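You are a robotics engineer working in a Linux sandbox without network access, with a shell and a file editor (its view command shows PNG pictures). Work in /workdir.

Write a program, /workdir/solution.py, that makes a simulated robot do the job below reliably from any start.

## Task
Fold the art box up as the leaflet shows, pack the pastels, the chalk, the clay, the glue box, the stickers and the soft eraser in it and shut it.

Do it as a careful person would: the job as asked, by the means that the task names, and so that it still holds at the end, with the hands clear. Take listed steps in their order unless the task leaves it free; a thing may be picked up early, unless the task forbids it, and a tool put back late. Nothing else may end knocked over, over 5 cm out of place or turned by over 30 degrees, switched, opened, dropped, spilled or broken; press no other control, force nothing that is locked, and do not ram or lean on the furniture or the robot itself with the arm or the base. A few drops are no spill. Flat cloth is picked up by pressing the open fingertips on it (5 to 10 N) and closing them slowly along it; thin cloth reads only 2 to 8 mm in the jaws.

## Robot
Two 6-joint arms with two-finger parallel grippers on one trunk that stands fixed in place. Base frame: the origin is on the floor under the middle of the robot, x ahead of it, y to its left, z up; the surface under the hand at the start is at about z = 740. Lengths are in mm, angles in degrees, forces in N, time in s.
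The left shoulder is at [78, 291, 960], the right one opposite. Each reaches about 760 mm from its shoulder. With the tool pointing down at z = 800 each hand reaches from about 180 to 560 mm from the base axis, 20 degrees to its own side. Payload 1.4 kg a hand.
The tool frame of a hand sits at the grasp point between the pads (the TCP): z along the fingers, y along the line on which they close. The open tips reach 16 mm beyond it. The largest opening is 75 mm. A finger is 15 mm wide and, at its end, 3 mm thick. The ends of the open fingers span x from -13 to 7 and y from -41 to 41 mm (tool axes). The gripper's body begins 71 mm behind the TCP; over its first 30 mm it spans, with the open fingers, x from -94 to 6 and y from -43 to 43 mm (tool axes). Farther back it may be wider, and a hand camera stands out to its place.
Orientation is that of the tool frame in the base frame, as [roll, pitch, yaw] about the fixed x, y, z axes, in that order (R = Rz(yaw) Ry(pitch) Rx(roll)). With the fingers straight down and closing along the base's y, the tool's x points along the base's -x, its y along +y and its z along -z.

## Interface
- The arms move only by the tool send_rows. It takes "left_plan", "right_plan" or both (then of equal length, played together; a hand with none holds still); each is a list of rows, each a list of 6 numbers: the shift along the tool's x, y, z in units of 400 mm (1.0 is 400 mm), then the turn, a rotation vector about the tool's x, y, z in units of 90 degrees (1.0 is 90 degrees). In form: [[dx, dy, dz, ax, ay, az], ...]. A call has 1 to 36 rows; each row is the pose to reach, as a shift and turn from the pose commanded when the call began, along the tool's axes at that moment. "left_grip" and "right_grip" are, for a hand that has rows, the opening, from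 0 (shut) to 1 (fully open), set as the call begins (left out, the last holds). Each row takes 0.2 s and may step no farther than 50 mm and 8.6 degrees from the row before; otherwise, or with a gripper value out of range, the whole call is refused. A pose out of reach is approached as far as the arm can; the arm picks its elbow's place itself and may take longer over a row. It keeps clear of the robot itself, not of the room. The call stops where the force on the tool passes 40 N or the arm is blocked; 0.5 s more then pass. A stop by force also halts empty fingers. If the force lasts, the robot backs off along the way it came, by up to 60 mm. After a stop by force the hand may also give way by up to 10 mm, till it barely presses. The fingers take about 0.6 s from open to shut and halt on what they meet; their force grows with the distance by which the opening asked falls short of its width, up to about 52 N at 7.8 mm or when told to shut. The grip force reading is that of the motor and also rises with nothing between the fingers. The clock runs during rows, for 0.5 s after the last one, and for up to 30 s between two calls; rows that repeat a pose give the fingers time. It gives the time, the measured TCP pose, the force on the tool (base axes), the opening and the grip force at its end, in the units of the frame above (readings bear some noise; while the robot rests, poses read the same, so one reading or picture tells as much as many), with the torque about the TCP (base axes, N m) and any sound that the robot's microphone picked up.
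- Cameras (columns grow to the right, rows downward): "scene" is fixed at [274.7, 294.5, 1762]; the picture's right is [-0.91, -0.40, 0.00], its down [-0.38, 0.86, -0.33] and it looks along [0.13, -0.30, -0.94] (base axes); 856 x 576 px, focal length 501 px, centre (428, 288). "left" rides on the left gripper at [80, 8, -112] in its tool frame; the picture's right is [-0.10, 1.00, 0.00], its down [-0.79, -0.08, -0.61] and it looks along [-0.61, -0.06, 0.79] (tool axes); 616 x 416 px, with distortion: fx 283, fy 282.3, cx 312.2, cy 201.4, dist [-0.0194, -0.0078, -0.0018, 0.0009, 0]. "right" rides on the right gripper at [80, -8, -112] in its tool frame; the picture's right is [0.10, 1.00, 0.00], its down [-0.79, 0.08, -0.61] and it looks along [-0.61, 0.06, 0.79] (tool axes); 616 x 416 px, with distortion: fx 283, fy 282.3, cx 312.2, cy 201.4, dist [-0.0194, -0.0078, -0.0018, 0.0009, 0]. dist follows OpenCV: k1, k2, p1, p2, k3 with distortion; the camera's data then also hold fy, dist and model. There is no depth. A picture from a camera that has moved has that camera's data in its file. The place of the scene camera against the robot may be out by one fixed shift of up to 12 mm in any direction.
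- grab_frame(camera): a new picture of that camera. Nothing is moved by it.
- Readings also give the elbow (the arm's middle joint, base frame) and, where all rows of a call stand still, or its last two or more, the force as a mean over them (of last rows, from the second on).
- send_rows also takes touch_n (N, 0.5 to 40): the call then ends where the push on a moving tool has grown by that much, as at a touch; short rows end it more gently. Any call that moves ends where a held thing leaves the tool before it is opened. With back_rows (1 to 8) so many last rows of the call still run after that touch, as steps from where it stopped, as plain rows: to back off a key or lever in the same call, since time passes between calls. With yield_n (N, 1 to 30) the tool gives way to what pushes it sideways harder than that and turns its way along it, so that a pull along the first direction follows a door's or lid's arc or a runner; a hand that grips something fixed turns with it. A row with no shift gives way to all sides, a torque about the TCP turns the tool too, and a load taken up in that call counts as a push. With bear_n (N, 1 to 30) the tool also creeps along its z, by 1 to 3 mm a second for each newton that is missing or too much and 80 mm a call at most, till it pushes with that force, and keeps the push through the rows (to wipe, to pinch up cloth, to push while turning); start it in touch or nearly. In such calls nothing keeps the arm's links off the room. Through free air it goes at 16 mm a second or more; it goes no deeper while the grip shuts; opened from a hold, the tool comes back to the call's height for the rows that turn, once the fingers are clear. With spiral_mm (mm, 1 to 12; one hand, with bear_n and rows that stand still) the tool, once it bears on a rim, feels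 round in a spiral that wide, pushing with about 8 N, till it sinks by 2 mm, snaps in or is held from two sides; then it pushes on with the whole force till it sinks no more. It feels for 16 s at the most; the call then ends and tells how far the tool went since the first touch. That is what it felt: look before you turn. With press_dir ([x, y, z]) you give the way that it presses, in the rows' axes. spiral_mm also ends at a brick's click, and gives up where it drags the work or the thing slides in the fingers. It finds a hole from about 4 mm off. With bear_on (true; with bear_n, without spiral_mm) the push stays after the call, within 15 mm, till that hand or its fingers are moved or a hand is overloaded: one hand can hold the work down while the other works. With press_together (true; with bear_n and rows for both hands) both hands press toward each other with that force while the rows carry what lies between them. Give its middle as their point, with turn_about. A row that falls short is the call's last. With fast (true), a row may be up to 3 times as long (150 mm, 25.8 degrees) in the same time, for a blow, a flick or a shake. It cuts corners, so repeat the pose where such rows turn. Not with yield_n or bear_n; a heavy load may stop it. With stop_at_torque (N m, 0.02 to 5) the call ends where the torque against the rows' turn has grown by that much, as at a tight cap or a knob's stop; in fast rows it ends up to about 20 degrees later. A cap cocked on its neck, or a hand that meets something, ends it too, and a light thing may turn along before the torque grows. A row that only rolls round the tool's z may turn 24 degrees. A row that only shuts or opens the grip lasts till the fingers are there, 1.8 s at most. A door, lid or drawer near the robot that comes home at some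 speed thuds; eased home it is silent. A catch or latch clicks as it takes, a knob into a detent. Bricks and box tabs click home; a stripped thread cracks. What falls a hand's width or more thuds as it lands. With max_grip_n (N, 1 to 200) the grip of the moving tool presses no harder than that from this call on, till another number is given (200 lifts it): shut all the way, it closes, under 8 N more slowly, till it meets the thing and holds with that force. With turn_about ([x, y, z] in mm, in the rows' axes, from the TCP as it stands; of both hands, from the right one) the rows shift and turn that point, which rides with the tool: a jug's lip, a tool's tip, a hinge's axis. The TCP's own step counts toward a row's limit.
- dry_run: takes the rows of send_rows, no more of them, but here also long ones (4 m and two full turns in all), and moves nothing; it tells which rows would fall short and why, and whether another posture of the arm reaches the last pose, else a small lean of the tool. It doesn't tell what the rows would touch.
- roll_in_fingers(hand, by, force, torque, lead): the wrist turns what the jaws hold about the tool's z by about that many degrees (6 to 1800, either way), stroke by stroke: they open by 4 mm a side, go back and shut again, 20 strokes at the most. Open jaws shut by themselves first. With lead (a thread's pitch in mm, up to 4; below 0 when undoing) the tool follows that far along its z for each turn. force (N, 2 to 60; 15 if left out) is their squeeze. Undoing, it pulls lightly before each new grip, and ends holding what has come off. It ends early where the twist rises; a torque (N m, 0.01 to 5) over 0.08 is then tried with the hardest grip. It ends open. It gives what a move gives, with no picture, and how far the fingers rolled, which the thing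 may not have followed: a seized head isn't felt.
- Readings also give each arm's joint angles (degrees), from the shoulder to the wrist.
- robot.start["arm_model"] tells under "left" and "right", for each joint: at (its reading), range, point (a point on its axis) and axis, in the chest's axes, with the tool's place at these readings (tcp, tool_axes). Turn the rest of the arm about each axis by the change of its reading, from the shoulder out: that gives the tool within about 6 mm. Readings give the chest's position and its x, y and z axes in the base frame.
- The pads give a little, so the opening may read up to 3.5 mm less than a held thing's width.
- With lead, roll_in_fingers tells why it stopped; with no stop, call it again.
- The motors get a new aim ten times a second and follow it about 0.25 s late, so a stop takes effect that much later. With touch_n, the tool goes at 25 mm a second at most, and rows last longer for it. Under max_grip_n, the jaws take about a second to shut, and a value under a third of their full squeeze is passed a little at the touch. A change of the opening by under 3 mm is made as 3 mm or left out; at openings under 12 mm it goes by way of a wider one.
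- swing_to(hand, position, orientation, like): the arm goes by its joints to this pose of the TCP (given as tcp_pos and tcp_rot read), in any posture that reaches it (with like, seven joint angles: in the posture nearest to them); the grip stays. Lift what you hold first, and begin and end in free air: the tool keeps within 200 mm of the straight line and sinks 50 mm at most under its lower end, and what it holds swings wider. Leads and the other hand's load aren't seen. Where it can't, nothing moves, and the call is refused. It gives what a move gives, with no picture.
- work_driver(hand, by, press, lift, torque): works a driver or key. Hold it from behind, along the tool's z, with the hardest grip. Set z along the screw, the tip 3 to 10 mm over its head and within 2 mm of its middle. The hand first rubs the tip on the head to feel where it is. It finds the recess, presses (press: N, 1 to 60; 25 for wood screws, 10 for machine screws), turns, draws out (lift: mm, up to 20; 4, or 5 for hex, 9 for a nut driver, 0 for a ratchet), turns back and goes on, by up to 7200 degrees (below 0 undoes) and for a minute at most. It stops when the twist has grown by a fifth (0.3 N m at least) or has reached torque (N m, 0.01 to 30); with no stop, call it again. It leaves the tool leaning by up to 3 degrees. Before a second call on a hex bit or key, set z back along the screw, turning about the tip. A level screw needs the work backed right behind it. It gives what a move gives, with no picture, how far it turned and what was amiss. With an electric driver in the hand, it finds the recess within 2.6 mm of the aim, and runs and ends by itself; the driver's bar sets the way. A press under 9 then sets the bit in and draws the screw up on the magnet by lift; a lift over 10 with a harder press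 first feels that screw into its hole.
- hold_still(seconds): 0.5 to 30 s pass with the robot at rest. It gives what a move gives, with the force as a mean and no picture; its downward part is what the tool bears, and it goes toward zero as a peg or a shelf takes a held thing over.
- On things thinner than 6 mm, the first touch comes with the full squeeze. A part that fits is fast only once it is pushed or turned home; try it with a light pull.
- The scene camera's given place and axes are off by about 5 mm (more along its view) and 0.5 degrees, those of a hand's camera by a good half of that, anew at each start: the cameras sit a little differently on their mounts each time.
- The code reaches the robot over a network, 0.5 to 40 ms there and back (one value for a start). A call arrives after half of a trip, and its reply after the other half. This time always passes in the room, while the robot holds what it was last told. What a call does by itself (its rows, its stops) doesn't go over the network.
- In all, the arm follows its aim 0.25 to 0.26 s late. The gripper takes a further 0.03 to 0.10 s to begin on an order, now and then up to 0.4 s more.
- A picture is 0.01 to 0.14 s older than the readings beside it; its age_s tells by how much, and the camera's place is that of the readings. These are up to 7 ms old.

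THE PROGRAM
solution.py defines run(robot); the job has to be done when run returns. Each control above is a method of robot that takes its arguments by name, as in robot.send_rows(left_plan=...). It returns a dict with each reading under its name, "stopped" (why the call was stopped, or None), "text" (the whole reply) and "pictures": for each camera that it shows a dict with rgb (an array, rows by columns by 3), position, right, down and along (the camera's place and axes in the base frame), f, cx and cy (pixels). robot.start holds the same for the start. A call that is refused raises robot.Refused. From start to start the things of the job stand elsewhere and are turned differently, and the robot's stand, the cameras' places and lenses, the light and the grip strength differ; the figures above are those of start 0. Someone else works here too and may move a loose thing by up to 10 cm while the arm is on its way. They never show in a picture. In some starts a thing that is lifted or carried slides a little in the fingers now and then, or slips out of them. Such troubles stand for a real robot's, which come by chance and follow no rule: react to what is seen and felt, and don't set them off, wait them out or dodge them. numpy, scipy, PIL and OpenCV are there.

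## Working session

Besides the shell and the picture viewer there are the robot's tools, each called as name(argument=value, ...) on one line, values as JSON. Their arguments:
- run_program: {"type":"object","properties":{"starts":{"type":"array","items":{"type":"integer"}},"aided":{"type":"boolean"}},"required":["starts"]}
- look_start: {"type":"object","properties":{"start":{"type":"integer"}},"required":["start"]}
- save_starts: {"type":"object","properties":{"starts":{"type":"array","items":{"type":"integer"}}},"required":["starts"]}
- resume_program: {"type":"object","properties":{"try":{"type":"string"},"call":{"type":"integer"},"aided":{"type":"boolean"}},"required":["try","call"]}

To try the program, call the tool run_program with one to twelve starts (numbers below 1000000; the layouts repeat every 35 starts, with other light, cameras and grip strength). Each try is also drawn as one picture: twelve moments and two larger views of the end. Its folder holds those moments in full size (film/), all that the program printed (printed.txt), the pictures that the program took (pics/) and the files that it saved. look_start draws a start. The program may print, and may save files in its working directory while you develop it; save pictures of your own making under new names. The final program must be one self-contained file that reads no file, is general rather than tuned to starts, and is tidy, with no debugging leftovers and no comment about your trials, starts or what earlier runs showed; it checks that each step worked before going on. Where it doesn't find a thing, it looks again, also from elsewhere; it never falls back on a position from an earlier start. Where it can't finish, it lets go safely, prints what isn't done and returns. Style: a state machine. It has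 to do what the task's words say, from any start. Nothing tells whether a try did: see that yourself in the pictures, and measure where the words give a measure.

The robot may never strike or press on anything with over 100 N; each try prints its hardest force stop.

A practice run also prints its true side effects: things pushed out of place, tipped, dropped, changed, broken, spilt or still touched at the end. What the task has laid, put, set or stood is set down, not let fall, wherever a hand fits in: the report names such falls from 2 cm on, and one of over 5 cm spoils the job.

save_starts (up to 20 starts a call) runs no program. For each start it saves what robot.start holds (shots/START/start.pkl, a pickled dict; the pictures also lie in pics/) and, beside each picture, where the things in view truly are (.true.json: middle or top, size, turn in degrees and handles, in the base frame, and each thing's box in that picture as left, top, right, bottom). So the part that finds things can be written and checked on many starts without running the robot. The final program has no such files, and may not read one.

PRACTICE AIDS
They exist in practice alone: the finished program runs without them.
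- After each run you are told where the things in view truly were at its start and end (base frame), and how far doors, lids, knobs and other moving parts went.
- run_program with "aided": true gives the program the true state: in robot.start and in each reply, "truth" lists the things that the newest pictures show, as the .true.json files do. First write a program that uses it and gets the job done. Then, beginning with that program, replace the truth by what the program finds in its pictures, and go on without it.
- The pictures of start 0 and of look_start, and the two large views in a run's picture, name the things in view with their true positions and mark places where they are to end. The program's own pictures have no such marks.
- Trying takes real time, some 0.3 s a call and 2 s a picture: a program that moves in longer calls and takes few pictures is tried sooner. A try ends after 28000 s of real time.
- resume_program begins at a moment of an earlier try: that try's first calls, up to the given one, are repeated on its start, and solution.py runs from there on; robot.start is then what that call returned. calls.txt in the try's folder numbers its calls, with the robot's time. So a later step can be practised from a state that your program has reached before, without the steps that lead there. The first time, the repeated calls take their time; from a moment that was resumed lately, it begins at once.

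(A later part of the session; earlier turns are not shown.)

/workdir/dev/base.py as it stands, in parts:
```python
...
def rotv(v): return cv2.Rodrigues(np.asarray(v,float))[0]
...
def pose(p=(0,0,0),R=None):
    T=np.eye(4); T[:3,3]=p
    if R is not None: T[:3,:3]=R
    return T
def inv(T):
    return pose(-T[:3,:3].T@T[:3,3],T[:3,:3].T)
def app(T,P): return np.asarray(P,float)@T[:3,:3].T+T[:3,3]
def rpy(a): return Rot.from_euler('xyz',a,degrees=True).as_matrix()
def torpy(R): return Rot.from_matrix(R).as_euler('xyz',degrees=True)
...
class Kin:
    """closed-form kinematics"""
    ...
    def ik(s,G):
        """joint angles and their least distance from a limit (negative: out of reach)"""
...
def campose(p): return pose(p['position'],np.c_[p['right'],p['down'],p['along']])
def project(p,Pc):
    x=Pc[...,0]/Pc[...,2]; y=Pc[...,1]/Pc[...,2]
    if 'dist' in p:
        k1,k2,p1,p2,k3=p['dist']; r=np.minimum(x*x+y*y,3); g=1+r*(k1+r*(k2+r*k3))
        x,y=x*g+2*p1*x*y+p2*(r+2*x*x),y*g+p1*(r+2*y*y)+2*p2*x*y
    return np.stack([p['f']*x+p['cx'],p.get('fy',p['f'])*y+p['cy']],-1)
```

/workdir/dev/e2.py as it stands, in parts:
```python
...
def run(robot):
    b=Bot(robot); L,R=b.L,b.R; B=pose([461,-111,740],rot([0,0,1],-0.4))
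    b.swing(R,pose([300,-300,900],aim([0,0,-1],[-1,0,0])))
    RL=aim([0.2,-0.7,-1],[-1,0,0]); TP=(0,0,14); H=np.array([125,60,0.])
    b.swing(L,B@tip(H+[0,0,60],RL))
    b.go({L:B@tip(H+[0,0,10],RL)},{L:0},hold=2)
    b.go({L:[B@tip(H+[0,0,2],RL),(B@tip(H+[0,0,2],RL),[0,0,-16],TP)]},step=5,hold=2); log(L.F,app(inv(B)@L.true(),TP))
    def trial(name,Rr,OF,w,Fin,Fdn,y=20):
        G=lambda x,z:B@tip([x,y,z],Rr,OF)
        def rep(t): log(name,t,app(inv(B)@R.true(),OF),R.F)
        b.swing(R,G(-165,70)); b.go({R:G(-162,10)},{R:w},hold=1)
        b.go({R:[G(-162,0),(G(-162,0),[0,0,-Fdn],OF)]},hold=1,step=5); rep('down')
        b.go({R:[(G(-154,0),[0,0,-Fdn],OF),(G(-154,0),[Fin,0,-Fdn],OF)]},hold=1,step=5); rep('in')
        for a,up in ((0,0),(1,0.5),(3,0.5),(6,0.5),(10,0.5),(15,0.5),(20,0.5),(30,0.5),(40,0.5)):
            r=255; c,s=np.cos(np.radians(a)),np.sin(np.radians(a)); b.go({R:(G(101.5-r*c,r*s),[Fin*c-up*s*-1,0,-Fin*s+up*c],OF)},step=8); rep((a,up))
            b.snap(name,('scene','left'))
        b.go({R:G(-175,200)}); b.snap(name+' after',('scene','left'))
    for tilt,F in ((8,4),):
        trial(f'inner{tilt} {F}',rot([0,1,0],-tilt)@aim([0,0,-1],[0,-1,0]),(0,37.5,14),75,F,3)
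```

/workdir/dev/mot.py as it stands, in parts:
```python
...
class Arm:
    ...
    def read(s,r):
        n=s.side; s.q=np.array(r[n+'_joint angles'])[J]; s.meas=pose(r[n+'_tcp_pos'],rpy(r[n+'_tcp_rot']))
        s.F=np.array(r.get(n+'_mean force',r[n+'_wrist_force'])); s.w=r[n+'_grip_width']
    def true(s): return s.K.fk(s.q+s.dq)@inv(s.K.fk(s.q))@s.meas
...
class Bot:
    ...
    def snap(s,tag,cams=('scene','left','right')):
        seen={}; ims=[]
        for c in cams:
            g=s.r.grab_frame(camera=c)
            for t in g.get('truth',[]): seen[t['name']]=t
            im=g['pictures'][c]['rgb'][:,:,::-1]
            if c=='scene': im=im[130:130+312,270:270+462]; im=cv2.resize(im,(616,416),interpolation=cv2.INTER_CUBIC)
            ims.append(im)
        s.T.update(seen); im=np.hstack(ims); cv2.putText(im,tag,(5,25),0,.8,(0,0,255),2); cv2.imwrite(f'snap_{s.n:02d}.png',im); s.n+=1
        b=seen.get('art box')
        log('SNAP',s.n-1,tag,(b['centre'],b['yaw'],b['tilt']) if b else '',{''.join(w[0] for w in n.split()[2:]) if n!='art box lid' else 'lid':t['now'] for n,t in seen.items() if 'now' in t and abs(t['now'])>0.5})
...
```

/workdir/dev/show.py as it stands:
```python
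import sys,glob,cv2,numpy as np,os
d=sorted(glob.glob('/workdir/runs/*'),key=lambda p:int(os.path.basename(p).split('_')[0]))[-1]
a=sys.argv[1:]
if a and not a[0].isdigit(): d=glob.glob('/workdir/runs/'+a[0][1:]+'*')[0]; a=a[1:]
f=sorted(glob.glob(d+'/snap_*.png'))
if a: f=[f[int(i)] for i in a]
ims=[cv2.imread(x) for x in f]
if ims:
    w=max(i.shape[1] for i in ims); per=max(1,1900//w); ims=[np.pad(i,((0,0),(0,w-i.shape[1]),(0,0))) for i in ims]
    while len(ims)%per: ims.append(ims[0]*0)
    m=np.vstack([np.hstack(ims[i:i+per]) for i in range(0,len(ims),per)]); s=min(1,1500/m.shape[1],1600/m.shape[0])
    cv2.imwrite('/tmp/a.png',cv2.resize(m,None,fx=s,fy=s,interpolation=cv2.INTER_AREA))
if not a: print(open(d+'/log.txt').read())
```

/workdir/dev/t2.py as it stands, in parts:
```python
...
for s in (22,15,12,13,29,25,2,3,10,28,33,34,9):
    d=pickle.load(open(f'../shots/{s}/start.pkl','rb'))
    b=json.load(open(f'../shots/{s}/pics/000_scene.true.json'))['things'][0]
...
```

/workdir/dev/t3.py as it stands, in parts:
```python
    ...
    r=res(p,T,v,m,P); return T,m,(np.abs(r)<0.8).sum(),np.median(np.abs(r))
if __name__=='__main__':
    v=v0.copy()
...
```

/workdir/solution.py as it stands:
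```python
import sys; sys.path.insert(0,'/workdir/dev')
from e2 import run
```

View /tmp/a.png

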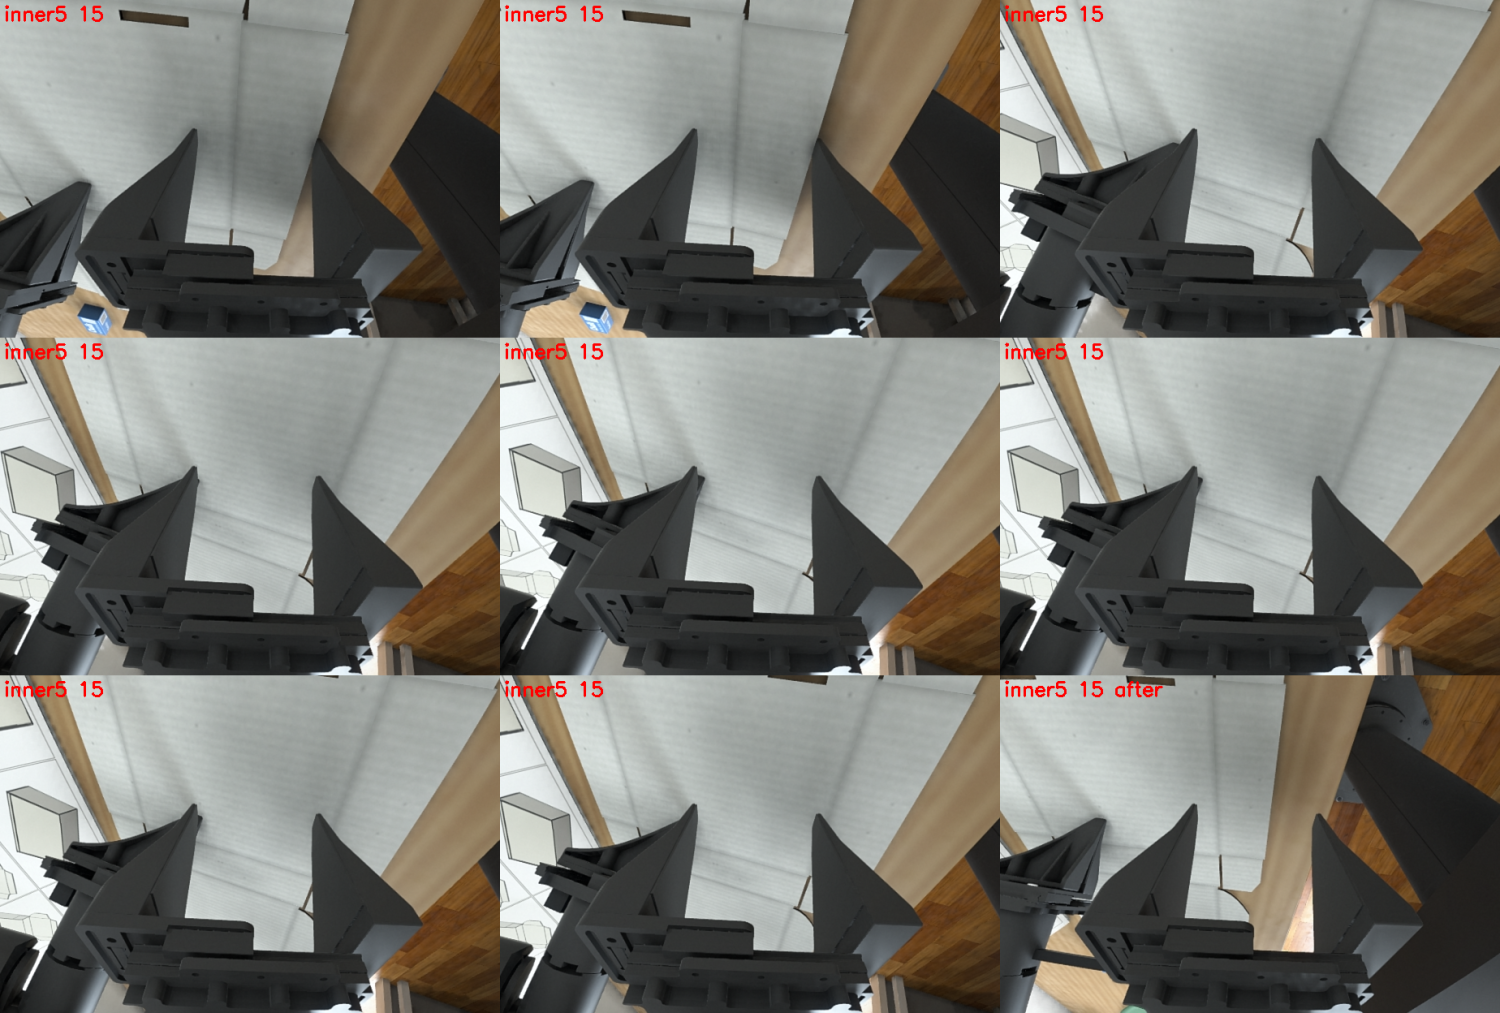

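```bash
cd /workdir/dev; cat > mock.py <<'EOF'
from base import *
import sys,json,importlib,os
class Mock:
    class Refused(Exception): pass
    def __init__(s,n):
        s.start=pickle.load(open(f'/workdir/shots/{n}/start.pkl','rb')); s.truth=json.load(open(f'/workdir/shots/{n}/pics/000_scene.true.json'))['things']
        s.start['truth']=s.truth; s.r=dict(s.start); s.r['text']=''
        s.T={h:pose(s.start[h+'_tcp_pos'],rpy(s.start[h+'_tcp_rot'])) for h in('left','right')}; s.K={h:Kin(s.start,h) for h in s.T}
    def rep(s):
        for h,T in s.T.items():
            q,m=s.K[h].ik(T); s.r[h+'_tcp_pos']=T[:3,3]; s.r[h+'_tcp_rot']=torpy(T[:3,:3]); s.r[h+'_joint angles']=np.insert(q,2,0)
        return dict(s.r)
    def swing_to(s,hand,position,orientation,like=None): s.T[hand]=pose(position,rpy(orientation)); return s.rep()
    def send_rows(s,**k):
        for h in s.T:
            if h+'_plan' in k:
                for r in k[h+'_plan']:
                    G=s.T[h]@pose(np.array(r[:3])*400,rotv(np.array(r[3:])*np.pi/2)); q,m=s.K[h].ik(G)
                    if m<0: print('row out of reach',h,q)
                s.T[h]=G; s.r['time_s']+=len(k[h+'_plan'])*.2
        return s.rep()
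    def hold_still(s,seconds): return s.rep()
    def grab_frame(s,camera): return dict(pictures=s.start['pictures'],truth=s.truth)
if __name__=='__main__':
    os.makedirs('/tmp/mock',exist_ok=True); os.chdir('/tmp/mock')
    try: importlib.import_module(sys.argv[1]).run(Mock(int(sys.argv[2]) if len(sys.argv)>2 else 25)); print('mock ok')
    except Exception as e:
        import traceback; print(''.join(traceback.format_exc().splitlines(True)[3:7])); print(open('log.txt').read()[-300:])
    open('/workdir/solution.py','w').write(f"import sys; sys.path.insert(0,'/workdir/dev')\nfrom {sys.argv[1]} import run\n")
EOF
sed -i 's/RL=aim(\[0.2,-0.7,-1\]/RL=aim([0.5,-0.7,-1]/' e2.py; python3 mock.py e2
```

```text
mock ok
```

run_program(starts=[25], aided=true)

```text
start 25: the program ran to its end; ended at 31 s after 38 calls; force stops 0; side effects: art box right side is still touched; picture: runs/013_start25/film.png
truly, at the start (base frame, mm): art box middle [461.0, -111.0, 741.0], turned 0.0 degrees; pastels middle [312.0, 308.0, 748.0], turned 93.0 degrees; art box inside top [461.0, -110.0, 743.0], turned 0.0 degrees; chalk middle [594.0, 296.0, 750.0], turned -97.0 degrees; clay middle [423.0, 337.0, 749.0], turned -167.0 degrees; glue box middle [413.0, -396.0, 750.0], turned 1.0 degrees; stickers middle [310.0, -307.0, 750.0], turned -9.0 degrees; soft eraser middle [554.0, -418.0, 748.0], turned -25.0 degrees; art box left front ear middle [332.0, -223.0, 741.0], turned to -0.0 degrees (shut 90.0, open 0.0); art box left side middle [333.0, -110.0, 741.0], turned to 0.0 degrees (shut 90.0, open 0.0); art box front wall middle [460.0, -225.0, 741.0], turned to -0.0 degrees (shut 90.0, open 0.0); art box wall top middle [460.0, -255.0, 741.0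], turned to -0.0 degrees (shut 90.0, open 0.0); art box inner wall middle [460.0, -284.0, 741.0], turned to -0.0 degrees (shut 90.0, open 0.0); art box left back ear middle [334.0, 2.0, 741.0], turned to 0.0 degrees (shut 90.0, open 0.0); art box back wall middle [462.0, 2.0, 741.0], turned to -0.0 degrees (shut 90.0, open 0.0); art box right front ear middle [588.0, -225.0, 741.0], turned to -0.0 degrees (shut 90.0, open 0.0)
truly, at the end (base frame, mm): art box middle [461.0, -111.0, 742.0], turned 0.0 degrees; pastels middle [312.0, 308.0, 748.0], turned 93.0 degrees; art box inside top [461.0, -110.0, 743.0], turned 0.0 degrees; chalk middle [594.0, 296.0, 750.0], turned -97.0 degrees; clay middle [423.0, 337.0, 749.0], turned -167.0 degrees; glue box middle [413.0, -396.0, 750.0], turned 1.0 degrees; stickers middle [310.0, -307.0, 750.0], turned -9.0 degrees; soft eraser middle [554.0, -418.0, 748.0], turned -25.0 degrees; art box right back ear middle [589.0, 1.0, 742.0], turned to 0.3 degrees (shut 90.0, open 0.0); art box right side middle [589.0, -112.0, 741.0], turned to -0.0 degrees (shut 90.0, open 0.0); art box back wall middle [461.0, 2.0, 742.0], turned to 0.0 degrees (shut 90.0, open 0.0); art box right lid wing middle [579.0, 113.0, 742.0], turned to 1.3 degrees (shut 90.0, open 0.0); art kit leaflet middle [750.0, -25.0, 873.0], turned -83.0 degrees; art box right front ear middle [588.0, -224.0, 742.0], turned to 0.0 degrees (shut 90.0, open 0.0); art box lid middle [462.0, 110.0, 742.0], turned to 0.0 degrees (shut 90.0, open 0.0); art box front wall middle [460.0, -225.0, 742.0], turned to 0.1 degrees (shut 90.0, open 0.0)
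truly, parts that move: art box left front ear turns from 90 (shut) to 0 (open) degrees: -0 at the start, -0 to 0.2 on the way, 0.2 at the end; art box left side turns from 90 (shut) to 0 (open) degrees: 0 at the start, 0 to 3.4 on the way, 0.6 at the end; art box front wall turns from 90 (shut) to 0 (open) degrees: -0 at the start, -0 to 0.1 on the way, 0.1 at the end; art box wall top turns from 90 (shut) to 0 (open) degrees: -0 at the start, -0 to -0 on the way, -0 at the end; art box inner wall turns from 90 (shut) to 0 (open) degrees: -0 at the start, -0 to -0 on the way, -0 at the end; art box left back ear turns from 90 (shut) to 0 (open) degrees: 0 at the start, 0 to 0.2 on the way, 0.2 at the end; art box back wall turns from 90 (shut) to 0 (open) degrees: -0 at the start, -0 to 3.7 on the way, 0 at the end; art box right front ear turns from 90 (shut) to 0 (open) degrees: -0 at the start, -0 to -0 on the way, 0 at the end
```

```bash
python3 /workdir/dev/show.py; python3 /workdir/dev/show.py 5 9
```

```text
[-0.5 -0.2 15.4] [118.9  63.4  -1.7]
inner8 4 down [-163.9   21.5    0.2] [-0.7  0.2  3.6]
inner8 4 in [-152.1   20.4    0.5] [-4.4 -0.2  1.6]
inner8 4 (0, 0) [-151.8   20.4    0.9] [-3.7  0.3 -1.2]
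SNAP 0 inner8 4 ([461.0, -111.0, 742.0], 0.0, 0) {}
inner8 4 (1, 0.5) [-151.8   20.6    1.9] [-2.9  0.6 -0.9]
SNAP 1 inner8 4 ([461.0, -111.0, 742.0], 0.0, 0) {}
inner8 4 (3, 0.5) [-151.4   20.     9.3] [-2.9  0.2 -1.1]
SNAP 2 inner8 4 ([461.0, -111.0, 745.0], 0.0, 2) {'rs': 1.8}
inner8 4 (6, 0.5) [-150.2   20.1   23.3] [-4.6  0.2 -0.9]
SNAP 3 inner8 4 ([461.0, -111.0, 750.0], 0.0, 5) {'ls': 1.2, 'rs': 4.8, 'bw': 1.5, 'rlw': 0.7}
inner8 4 (10, 0.5) [-148.2   20.2   40. ] [-3.1  0.2 -1.2]
SNAP 4 inner8 4 ([462.0, -111.0, 756.0], 0.0, 8) {'ls': 2.1, 'rs': 8.4, 'bw': 2.6, 'rlw': 1.2}
inner8 4 (15, 0.5) [-143.9   19.9   60. ] [-1.8  1.4 -1.7]
SNAP 5 inner8 4 ([464.0, -111.0, 764.0], 0.0, 13) {'ls': 3.4, 'rs': 12.7, 'bw': 3.7, 'rlw': 1.6}
inner8 4 (20, 0.5) [-119.3   26.2   85.2] [ 0.1 -0.2 -0.5]
SNAP 6 inner8 4 ([461.0, -111.0, 742.0], 0.0, 0) {'ls': 0.6, 'rlw': 1.3}
inner8 4 (30, 0.5) [-96.7  25.8 123.9] [-0.8  0.  -1.2]
SNAP 7 inner8 4 ([461.0, -111.0, 742.0], 0.0, 0) {'rlw': 1.3, 'ls': 0.6}
inner8 4 (40, 0.5) [-72.8  25.7 161. ] [-1.3 -0.5 -0.9]
SNAP 8 inner8 4 ([461.0, -111.0, 742.0], 0.0, 0) {'rlw': 1.3, 'ls': 0.6}
SNAP 9 inner8 4 after ([461.0, -111.0, 742.0], 0.0, 0) {'rlw': 1.3}
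```

View /tmp/a.png

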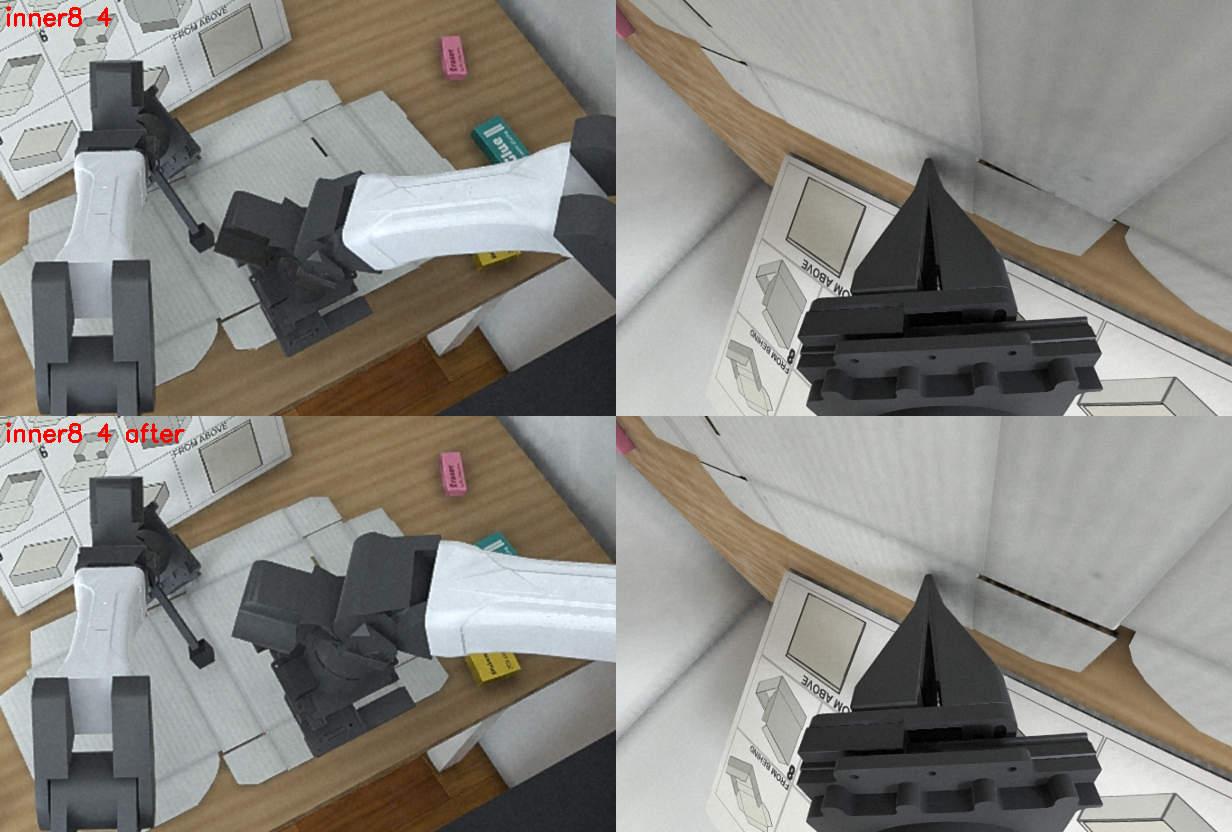

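```bash
cd /workdir/dev; cat > t7.py <<'EOF'
from base import *
import json
S=4.4
xs=np.arange(960,-40,-S); ys=np.arange(620,-760,-S)
Y,X=np.meshgrid(ys,xs); ims=[]
for s in range(35):
    d=pickle.load(open(f'../shots/{s}/start.pkl','rb')); p=d['pictures']['scene']
    uv=project(p,app(inv(campose(p)),np.stack([X,Y,0*X+740],-1))).astype(np.float32)
    m=cv2.remap(p['rgb'],uv[...,0],uv[...,1],cv2.INTER_AREA)[:,:,::-1].copy()
    px=lambda x,y:(int((620-y)/S),int((960-x)/S))
    for y in (300,-300): cv2.circle(m,px(60,y),int(530/S),(0,255,0),1)
    for x in (300,700): cv2.line(m,px(x,620),px(x,-760),(255,0,0),1)
    cv2.line(m,px(0,0),px(960,0),(255,0,0),1)
    cv2.putText(m,str(s),(3,22),0,.8,(0,0,255),2); ims.append(m)
ims.append(ims[0]*0)
cv2.imwrite('/tmp/a.png',np.vstack([np.hstack(ims[i:i+6]) for i in range(0,36,6)]))
EOF
python3 t7.py
```

```text
(no output)
```

View /tmp/a.png

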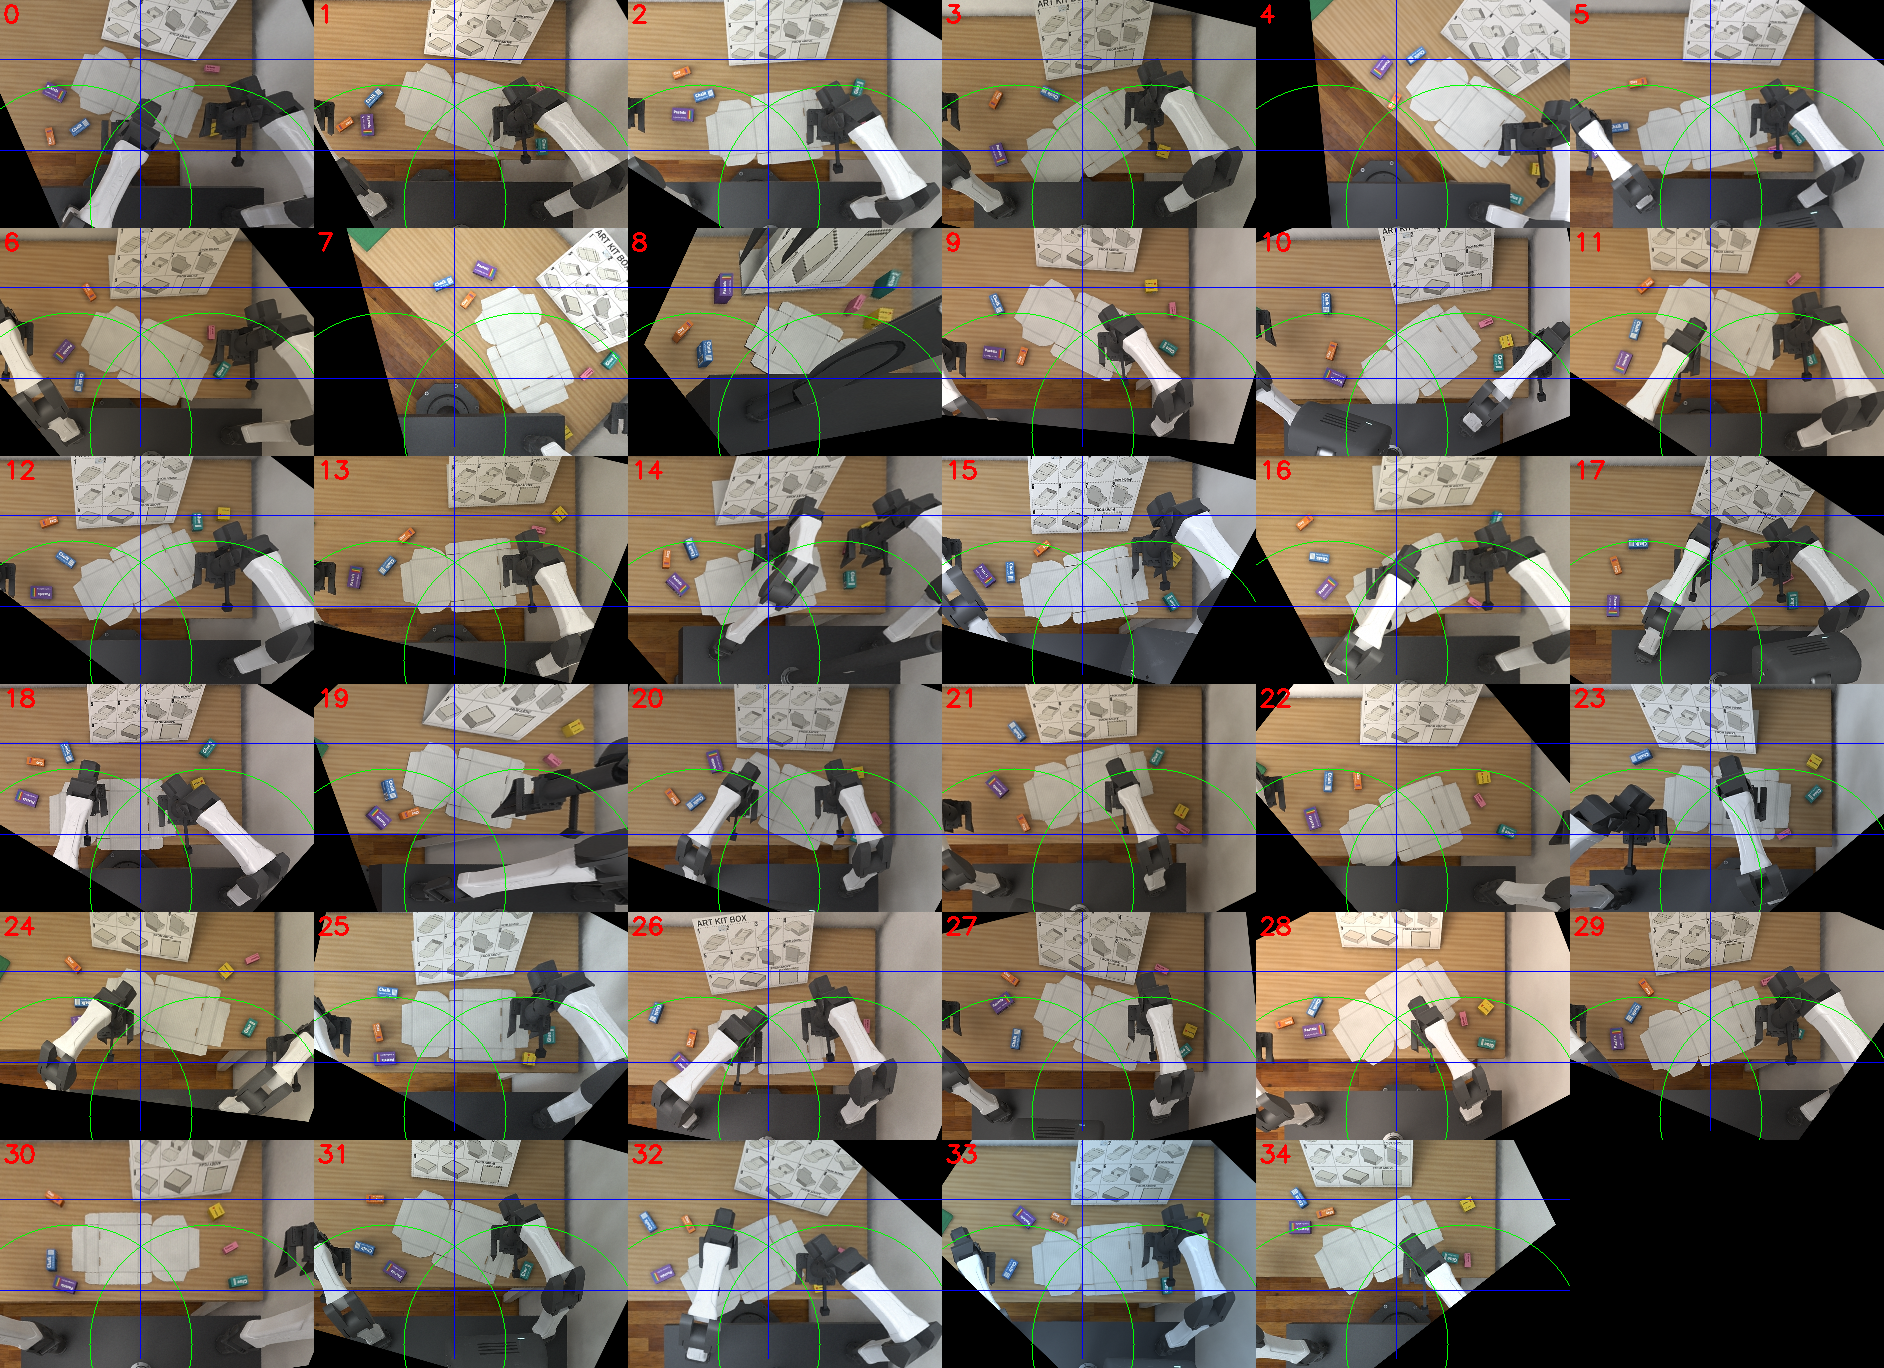

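```bash
cd /workdir; ls; ls dev runs; cat dev/base.py; cat dev/mot.py
```

```text
dev
pics
runs
shots
solution.py
start0
dev:
__pycache__
base.py
e1.py
e2.py
e3.py
mock.py
mot.py
show.py
t1.py
t2.py
t3.py
t4.py
t5.py
t6.py
t7.py

runs:
003_start25
004_start25
005_start25
006_start25
007_start25
008_start25
009_start25
010_start25
011_start25
012_start25
013_start25
import numpy as np, pickle, time, cv2
from scipy.spatial.transform import Rotation as Rot
np.set_printoptions(precision=1,suppress=True,linewidth=200)
def unit(v):
    v=np.asarray(v,float); return v/np.linalg.norm(v)
def rotv(v): return cv2.Rodrigues(np.asarray(v,float))[0]
def logR(R): return Rot.from_matrix(R).as_rotvec()
def rot(axis,deg): return rotv(unit(axis)*np.radians(deg))
def pose(p=(0,0,0),R=None):
    T=np.eye(4); T[:3,3]=p
    if R is not None: T[:3,:3]=R
    return T
def inv(T):
    return pose(-T[:3,:3].T@T[:3,3],T[:3,:3].T)
def app(T,P): return np.asarray(P,float)@T[:3,:3].T+T[:3,3]
def rpy(a): return Rot.from_euler('xyz',a,degrees=True).as_matrix()
def torpy(R): return Rot.from_matrix(R).as_euler('xyz',degrees=True)
def blend(A,B,s):
    return pose(A[:3,3]+s*(B[:3,3]-A[:3,3]),A[:3,:3]@rotv(s*logR(A[:3,:3].T@B[:3,:3])))
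def gap(A,B): return np.linalg.norm(A[:3,3]-B[:3,3]),np.degrees(np.linalg.norm(logR(A[:3,:3].T@B[:3,:3])))
def aim(z,x):
    z=unit(z); x=unit(np.asarray(x,float)-z*np.dot(x,z)); return np.c_[x,np.cross(z,x),z]
J=[0,1,3,4,5,6]
import math
class Kin:
    """closed-form kinematics"""
    L1,L2,L3,BEND,R0=264.0,252.2,74.1,13.76,20.0
    W=np.array([-44.1,0,-166.2])
    lim=np.array([[-148,173],[-88,118],[2,175],[-88,88],[2,178],[-118,118.]])
    def __init__(s,start,side):
        s.sg=1 if side=='right' else -1
        s.base=np.array([60,-300.*s.sg,960])
    def chain(s,q):
        q1,q2,q3,q4,q5,q6=np.radians(q); az=s.sg*q1; up=np.array([0,0,1.])
        r=np.array([math.cos(az),math.sin(az),0]); n=np.array([-r[1],r[0],0])
        d=lambda a:r*math.sin(a)+up*math.cos(a)
        S=s.base+s.R0*r; E=S+s.L1*d(q2); P=E+s.L2*d(q2+q3-math.radians(s.BEND)); u=d(q2+q3+q4); Wp=P+s.L3*u
        a5=d(q2+q3+q4+math.pi/2); z=u*math.sin(q5)+s.sg*n*math.cos(q5)
        y0=np.cross(z,a5); x=a5*math.cos(q6)+s.sg*y0*math.sin(q6)
        R=np.c_[x,np.cross(z,x),z]
        return pose(Wp-R@s.W,R),np.array([s.base,S,E,P,Wp,Wp]),np.array([s.sg*up,n,n,n,s.sg*a5,s.sg*z])
    def fk(s,q): return s.chain(q)[0]
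    def jac(s,q):
        T,P,A=s.chain(q); return T,np.vstack([np.cross(A,T[:3,3]-P).T,A.T]),P,A
    def ik(s,G):
        """joint angles and their least distance from a limit (negative: out of reach)"""
        Wp=G[:3,:3]@s.W+G[:3,3]-s.base; az=math.atan2(Wp[1],Wp[0]); c,sn=math.cos(az),math.sin(az)
        M=np.array([[c,sn,0],[-sn,c,0],[0,0,1]])@G[:3,:3]; x,z=M[:,0],M[:,2]
        q5=math.acos(max(-1,min(1,s.sg*z[1]))); ph=math.atan2(z[0],z[2])%(2*math.pi)
        pr=math.hypot(Wp[0],Wp[1])-s.R0-s.L3*math.sin(ph); pz=Wp[2]-s.L3*math.cos(ph); D=math.hypot(pr,pz)
        k=(D*D-s.L1**2-s.L2**2)/(2*s.L1*s.L2); e=math.acos(max(-1,min(1,k)))
        q2=math.atan2(pr,pz)-math.atan2(s.L2*math.sin(e),s.L1+s.L2*math.cos(e)); q3=e+math.radians(s.BEND)
        a5=np.array([math.cos(ph),0,-math.sin(ph)]); y0=(z[1]*a5[2],z[2]*a5[0]-z[0]*a5[2],-z[1]*a5[0])
        q6=math.atan2(s.sg*(x@y0),x@a5)
        q=np.degrees([s.sg*az,q2,q3,ph-q2-q3,q5,q6])
        return q,min((q-s.lim[:,0]).min(),(s.lim[:,1]-q).min(),(s.L1+s.L2-4-D)/2)
def campose(p): return pose(p['position'],np.c_[p['right'],p['down'],p['along']])
def project(p,Pc):
    x=Pc[...,0]/Pc[...,2]; y=Pc[...,1]/Pc[...,2]
    if 'dist' in p:
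        k1,k2,p1,p2,k3=p['dist']; r=np.minimum(x*x+y*y,3); g=1+r*(k1+r*(k2+r*k3))
        x,y=x*g+2*p1*x*y+p2*(r+2*x*x),y*g+p1*(r+2*y*y)+2*p2*x*y
    return np.stack([p['f']*x+p['cx'],p.get('fy',p['f'])*y+p['cy']],-1)
from base import *
LOG=[None]
def log(*a):
    if LOG[0] is None: LOG[0]=open('log.txt','w')
    print(*a,file=LOG[0],flush=True)
CAL25={'left':[0.24,0.26,0.29,-0.64,1.06,-2.56],'right':[0.29,-0.18,0.8,-1.46,0.75,2.89]}
KP=np.array([80,80,80,10,10,10.])
class Arm:
    def __init__(s,st,side):
        s.side=side; s.K=Kin(st,side); s.dq=np.array(CAL25[side]); s.read(st); s.cmd=s.meas.copy(); s.qc=s.q.copy()
    def read(s,r):
        n=s.side; s.q=np.array(r[n+'_joint angles'])[J]; s.meas=pose(r[n+'_tcp_pos'],rpy(r[n+'_tcp_rot']))
        s.F=np.array(r.get(n+'_mean force',r[n+'_wrist_force'])); s.w=r[n+'_grip_width']
    def true(s): return s.K.fk(s.q+s.dq)@inv(s.K.fk(s.q))@s.meas
    def tocmd(s,G):
        F=None
        if isinstance(G,tuple): G,F,at=G
        q,e=s.K.ik(G)
        if e<0: log('UNREACHABLE',s.side,round(e,1),q); raise Exception('unreachable')
        s.qc=q-s.dq
        if F is None: return s.K.fk(s.qc)
        T,Jm,P,A=s.K.jac(q); tau=np.cross(A,(app(T,at)-P)/1000)@np.asarray(F,float)
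        return s.K.fk(s.qc+np.degrees(tau/KP))
class Bot:
    def __init__(s,robot):
        s.r=robot; s.A={n:Arm(robot.start,n) for n in ('left','right')}; s.L=s.A['left']; s.R=s.A['right']; s.T={}; s.n=0; s.ims=[]
        for t in robot.start.get('truth',[]): s.T[t['name']]=t
    def upd(s,r):
        for a in s.A.values(): a.read(r)
        s.t=r['time_s']
        extra=[l for l in r['text'].split('\n') if not l.startswith(('left','right','chest','time_s'))]
        if extra: log('   >>',extra)
        return r
    def swing(s,a,G):
        C=a.tocmd(G); s.upd(s.r.swing_to(hand=a.side,position=list(C[:3,3]),orientation=list(torpy(C[:3,:3])))); a.cmd=C
    def go(s,paths,grip={},step=25,turn=8,hold=0,**kw):
        paths={a:[a.tocmd(G) for G in (p if isinstance(p,list) else [p])] for a,p in paths.items()}
        rows={a:[] for a in paths}; prev={a:a.cmd for a in paths}
        for k in range(max(len(p) for p in paths.values())):
            tg={a:p[min(k,len(p)-1)] for a,p in paths.items()}
            n=max(max(1,int(np.ceil(max(np.array(gap(prev[a],tg[a]))/[step,turn])))) for a in paths)
            for a in paths: rows[a]+=[blend(prev[a],tg[a],(i+1)/n) for i in range(n)]
            prev=tg
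        for a in paths: rows[a]+=[rows[a][-1]]*hold
        N=len(next(iter(rows.values())))
        for i in range(0,N,36):
            args=dict(kw)
            for a in paths:
                D=[inv(a.cmd)@C for C in rows[a][i:i+36]]
                args[a.side+'_plan']=[[*map(float,d[:3,3]/400),*map(float,logR(d[:3,:3])/(np.pi/2))] for d in D]
                if a in grip: args[a.side+'_grip']=float(np.clip(grip[a]/75,0,1))
            r=s.upd(s.r.send_rows(**args))
            for a in paths:
                if r['stopped']:
                    cand=[a.cmd]+rows[a][i:i+36]; cand=[blend(u,v,f) for u,v in zip(cand,cand[1:]) for f in np.linspace(0,1,11)]
                    a.cmd=min(cand,key=lambda C:np.dot(gap(C,a.meas),[1,2]))
                else: a.cmd=rows[a][i:i+36][-1]
            if r['stopped']: return r
        return r
    def snap(s,tag,cams=('scene','left','right')):
        seen={}; ims=[]
        for c in cams:
            g=s.r.grab_frame(camera=c)
            for t in g.get('truth',[]): seen[t['name']]=t
            im=g['pictures'][c]['rgb'][:,:,::-1]
            if c=='scene': im=im[130:130+312,270:270+462]; im=cv2.resize(im,(616,416),interpolation=cv2.INTER_CUBIC)
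            ims.append(im)
        s.T.update(seen); im=np.hstack(ims); cv2.putText(im,tag,(5,25),0,.8,(0,0,255),2); cv2.imwrite(f'snap_{s.n:02d}.png',im); s.n+=1
        b=seen.get('art box')
        log('SNAP',s.n-1,tag,(b['centre'],b['yaw'],b['tilt']) if b else '',{''.join(w[0] for w in n.split()[2:]) if n!='art box lid' else 'lid':t['now'] for n,t in seen.items() if 'now' in t and abs(t['now'])>0.5})
    def box(s):
        b=s.T['art box']; return pose([*b['centre'][:2],740],rot([0,0,1],b['yaw']))
def tip(p,R,off=(0,0,16)): return pose(np.asarray(p,float)-R@np.asarray(off,float),R)
```

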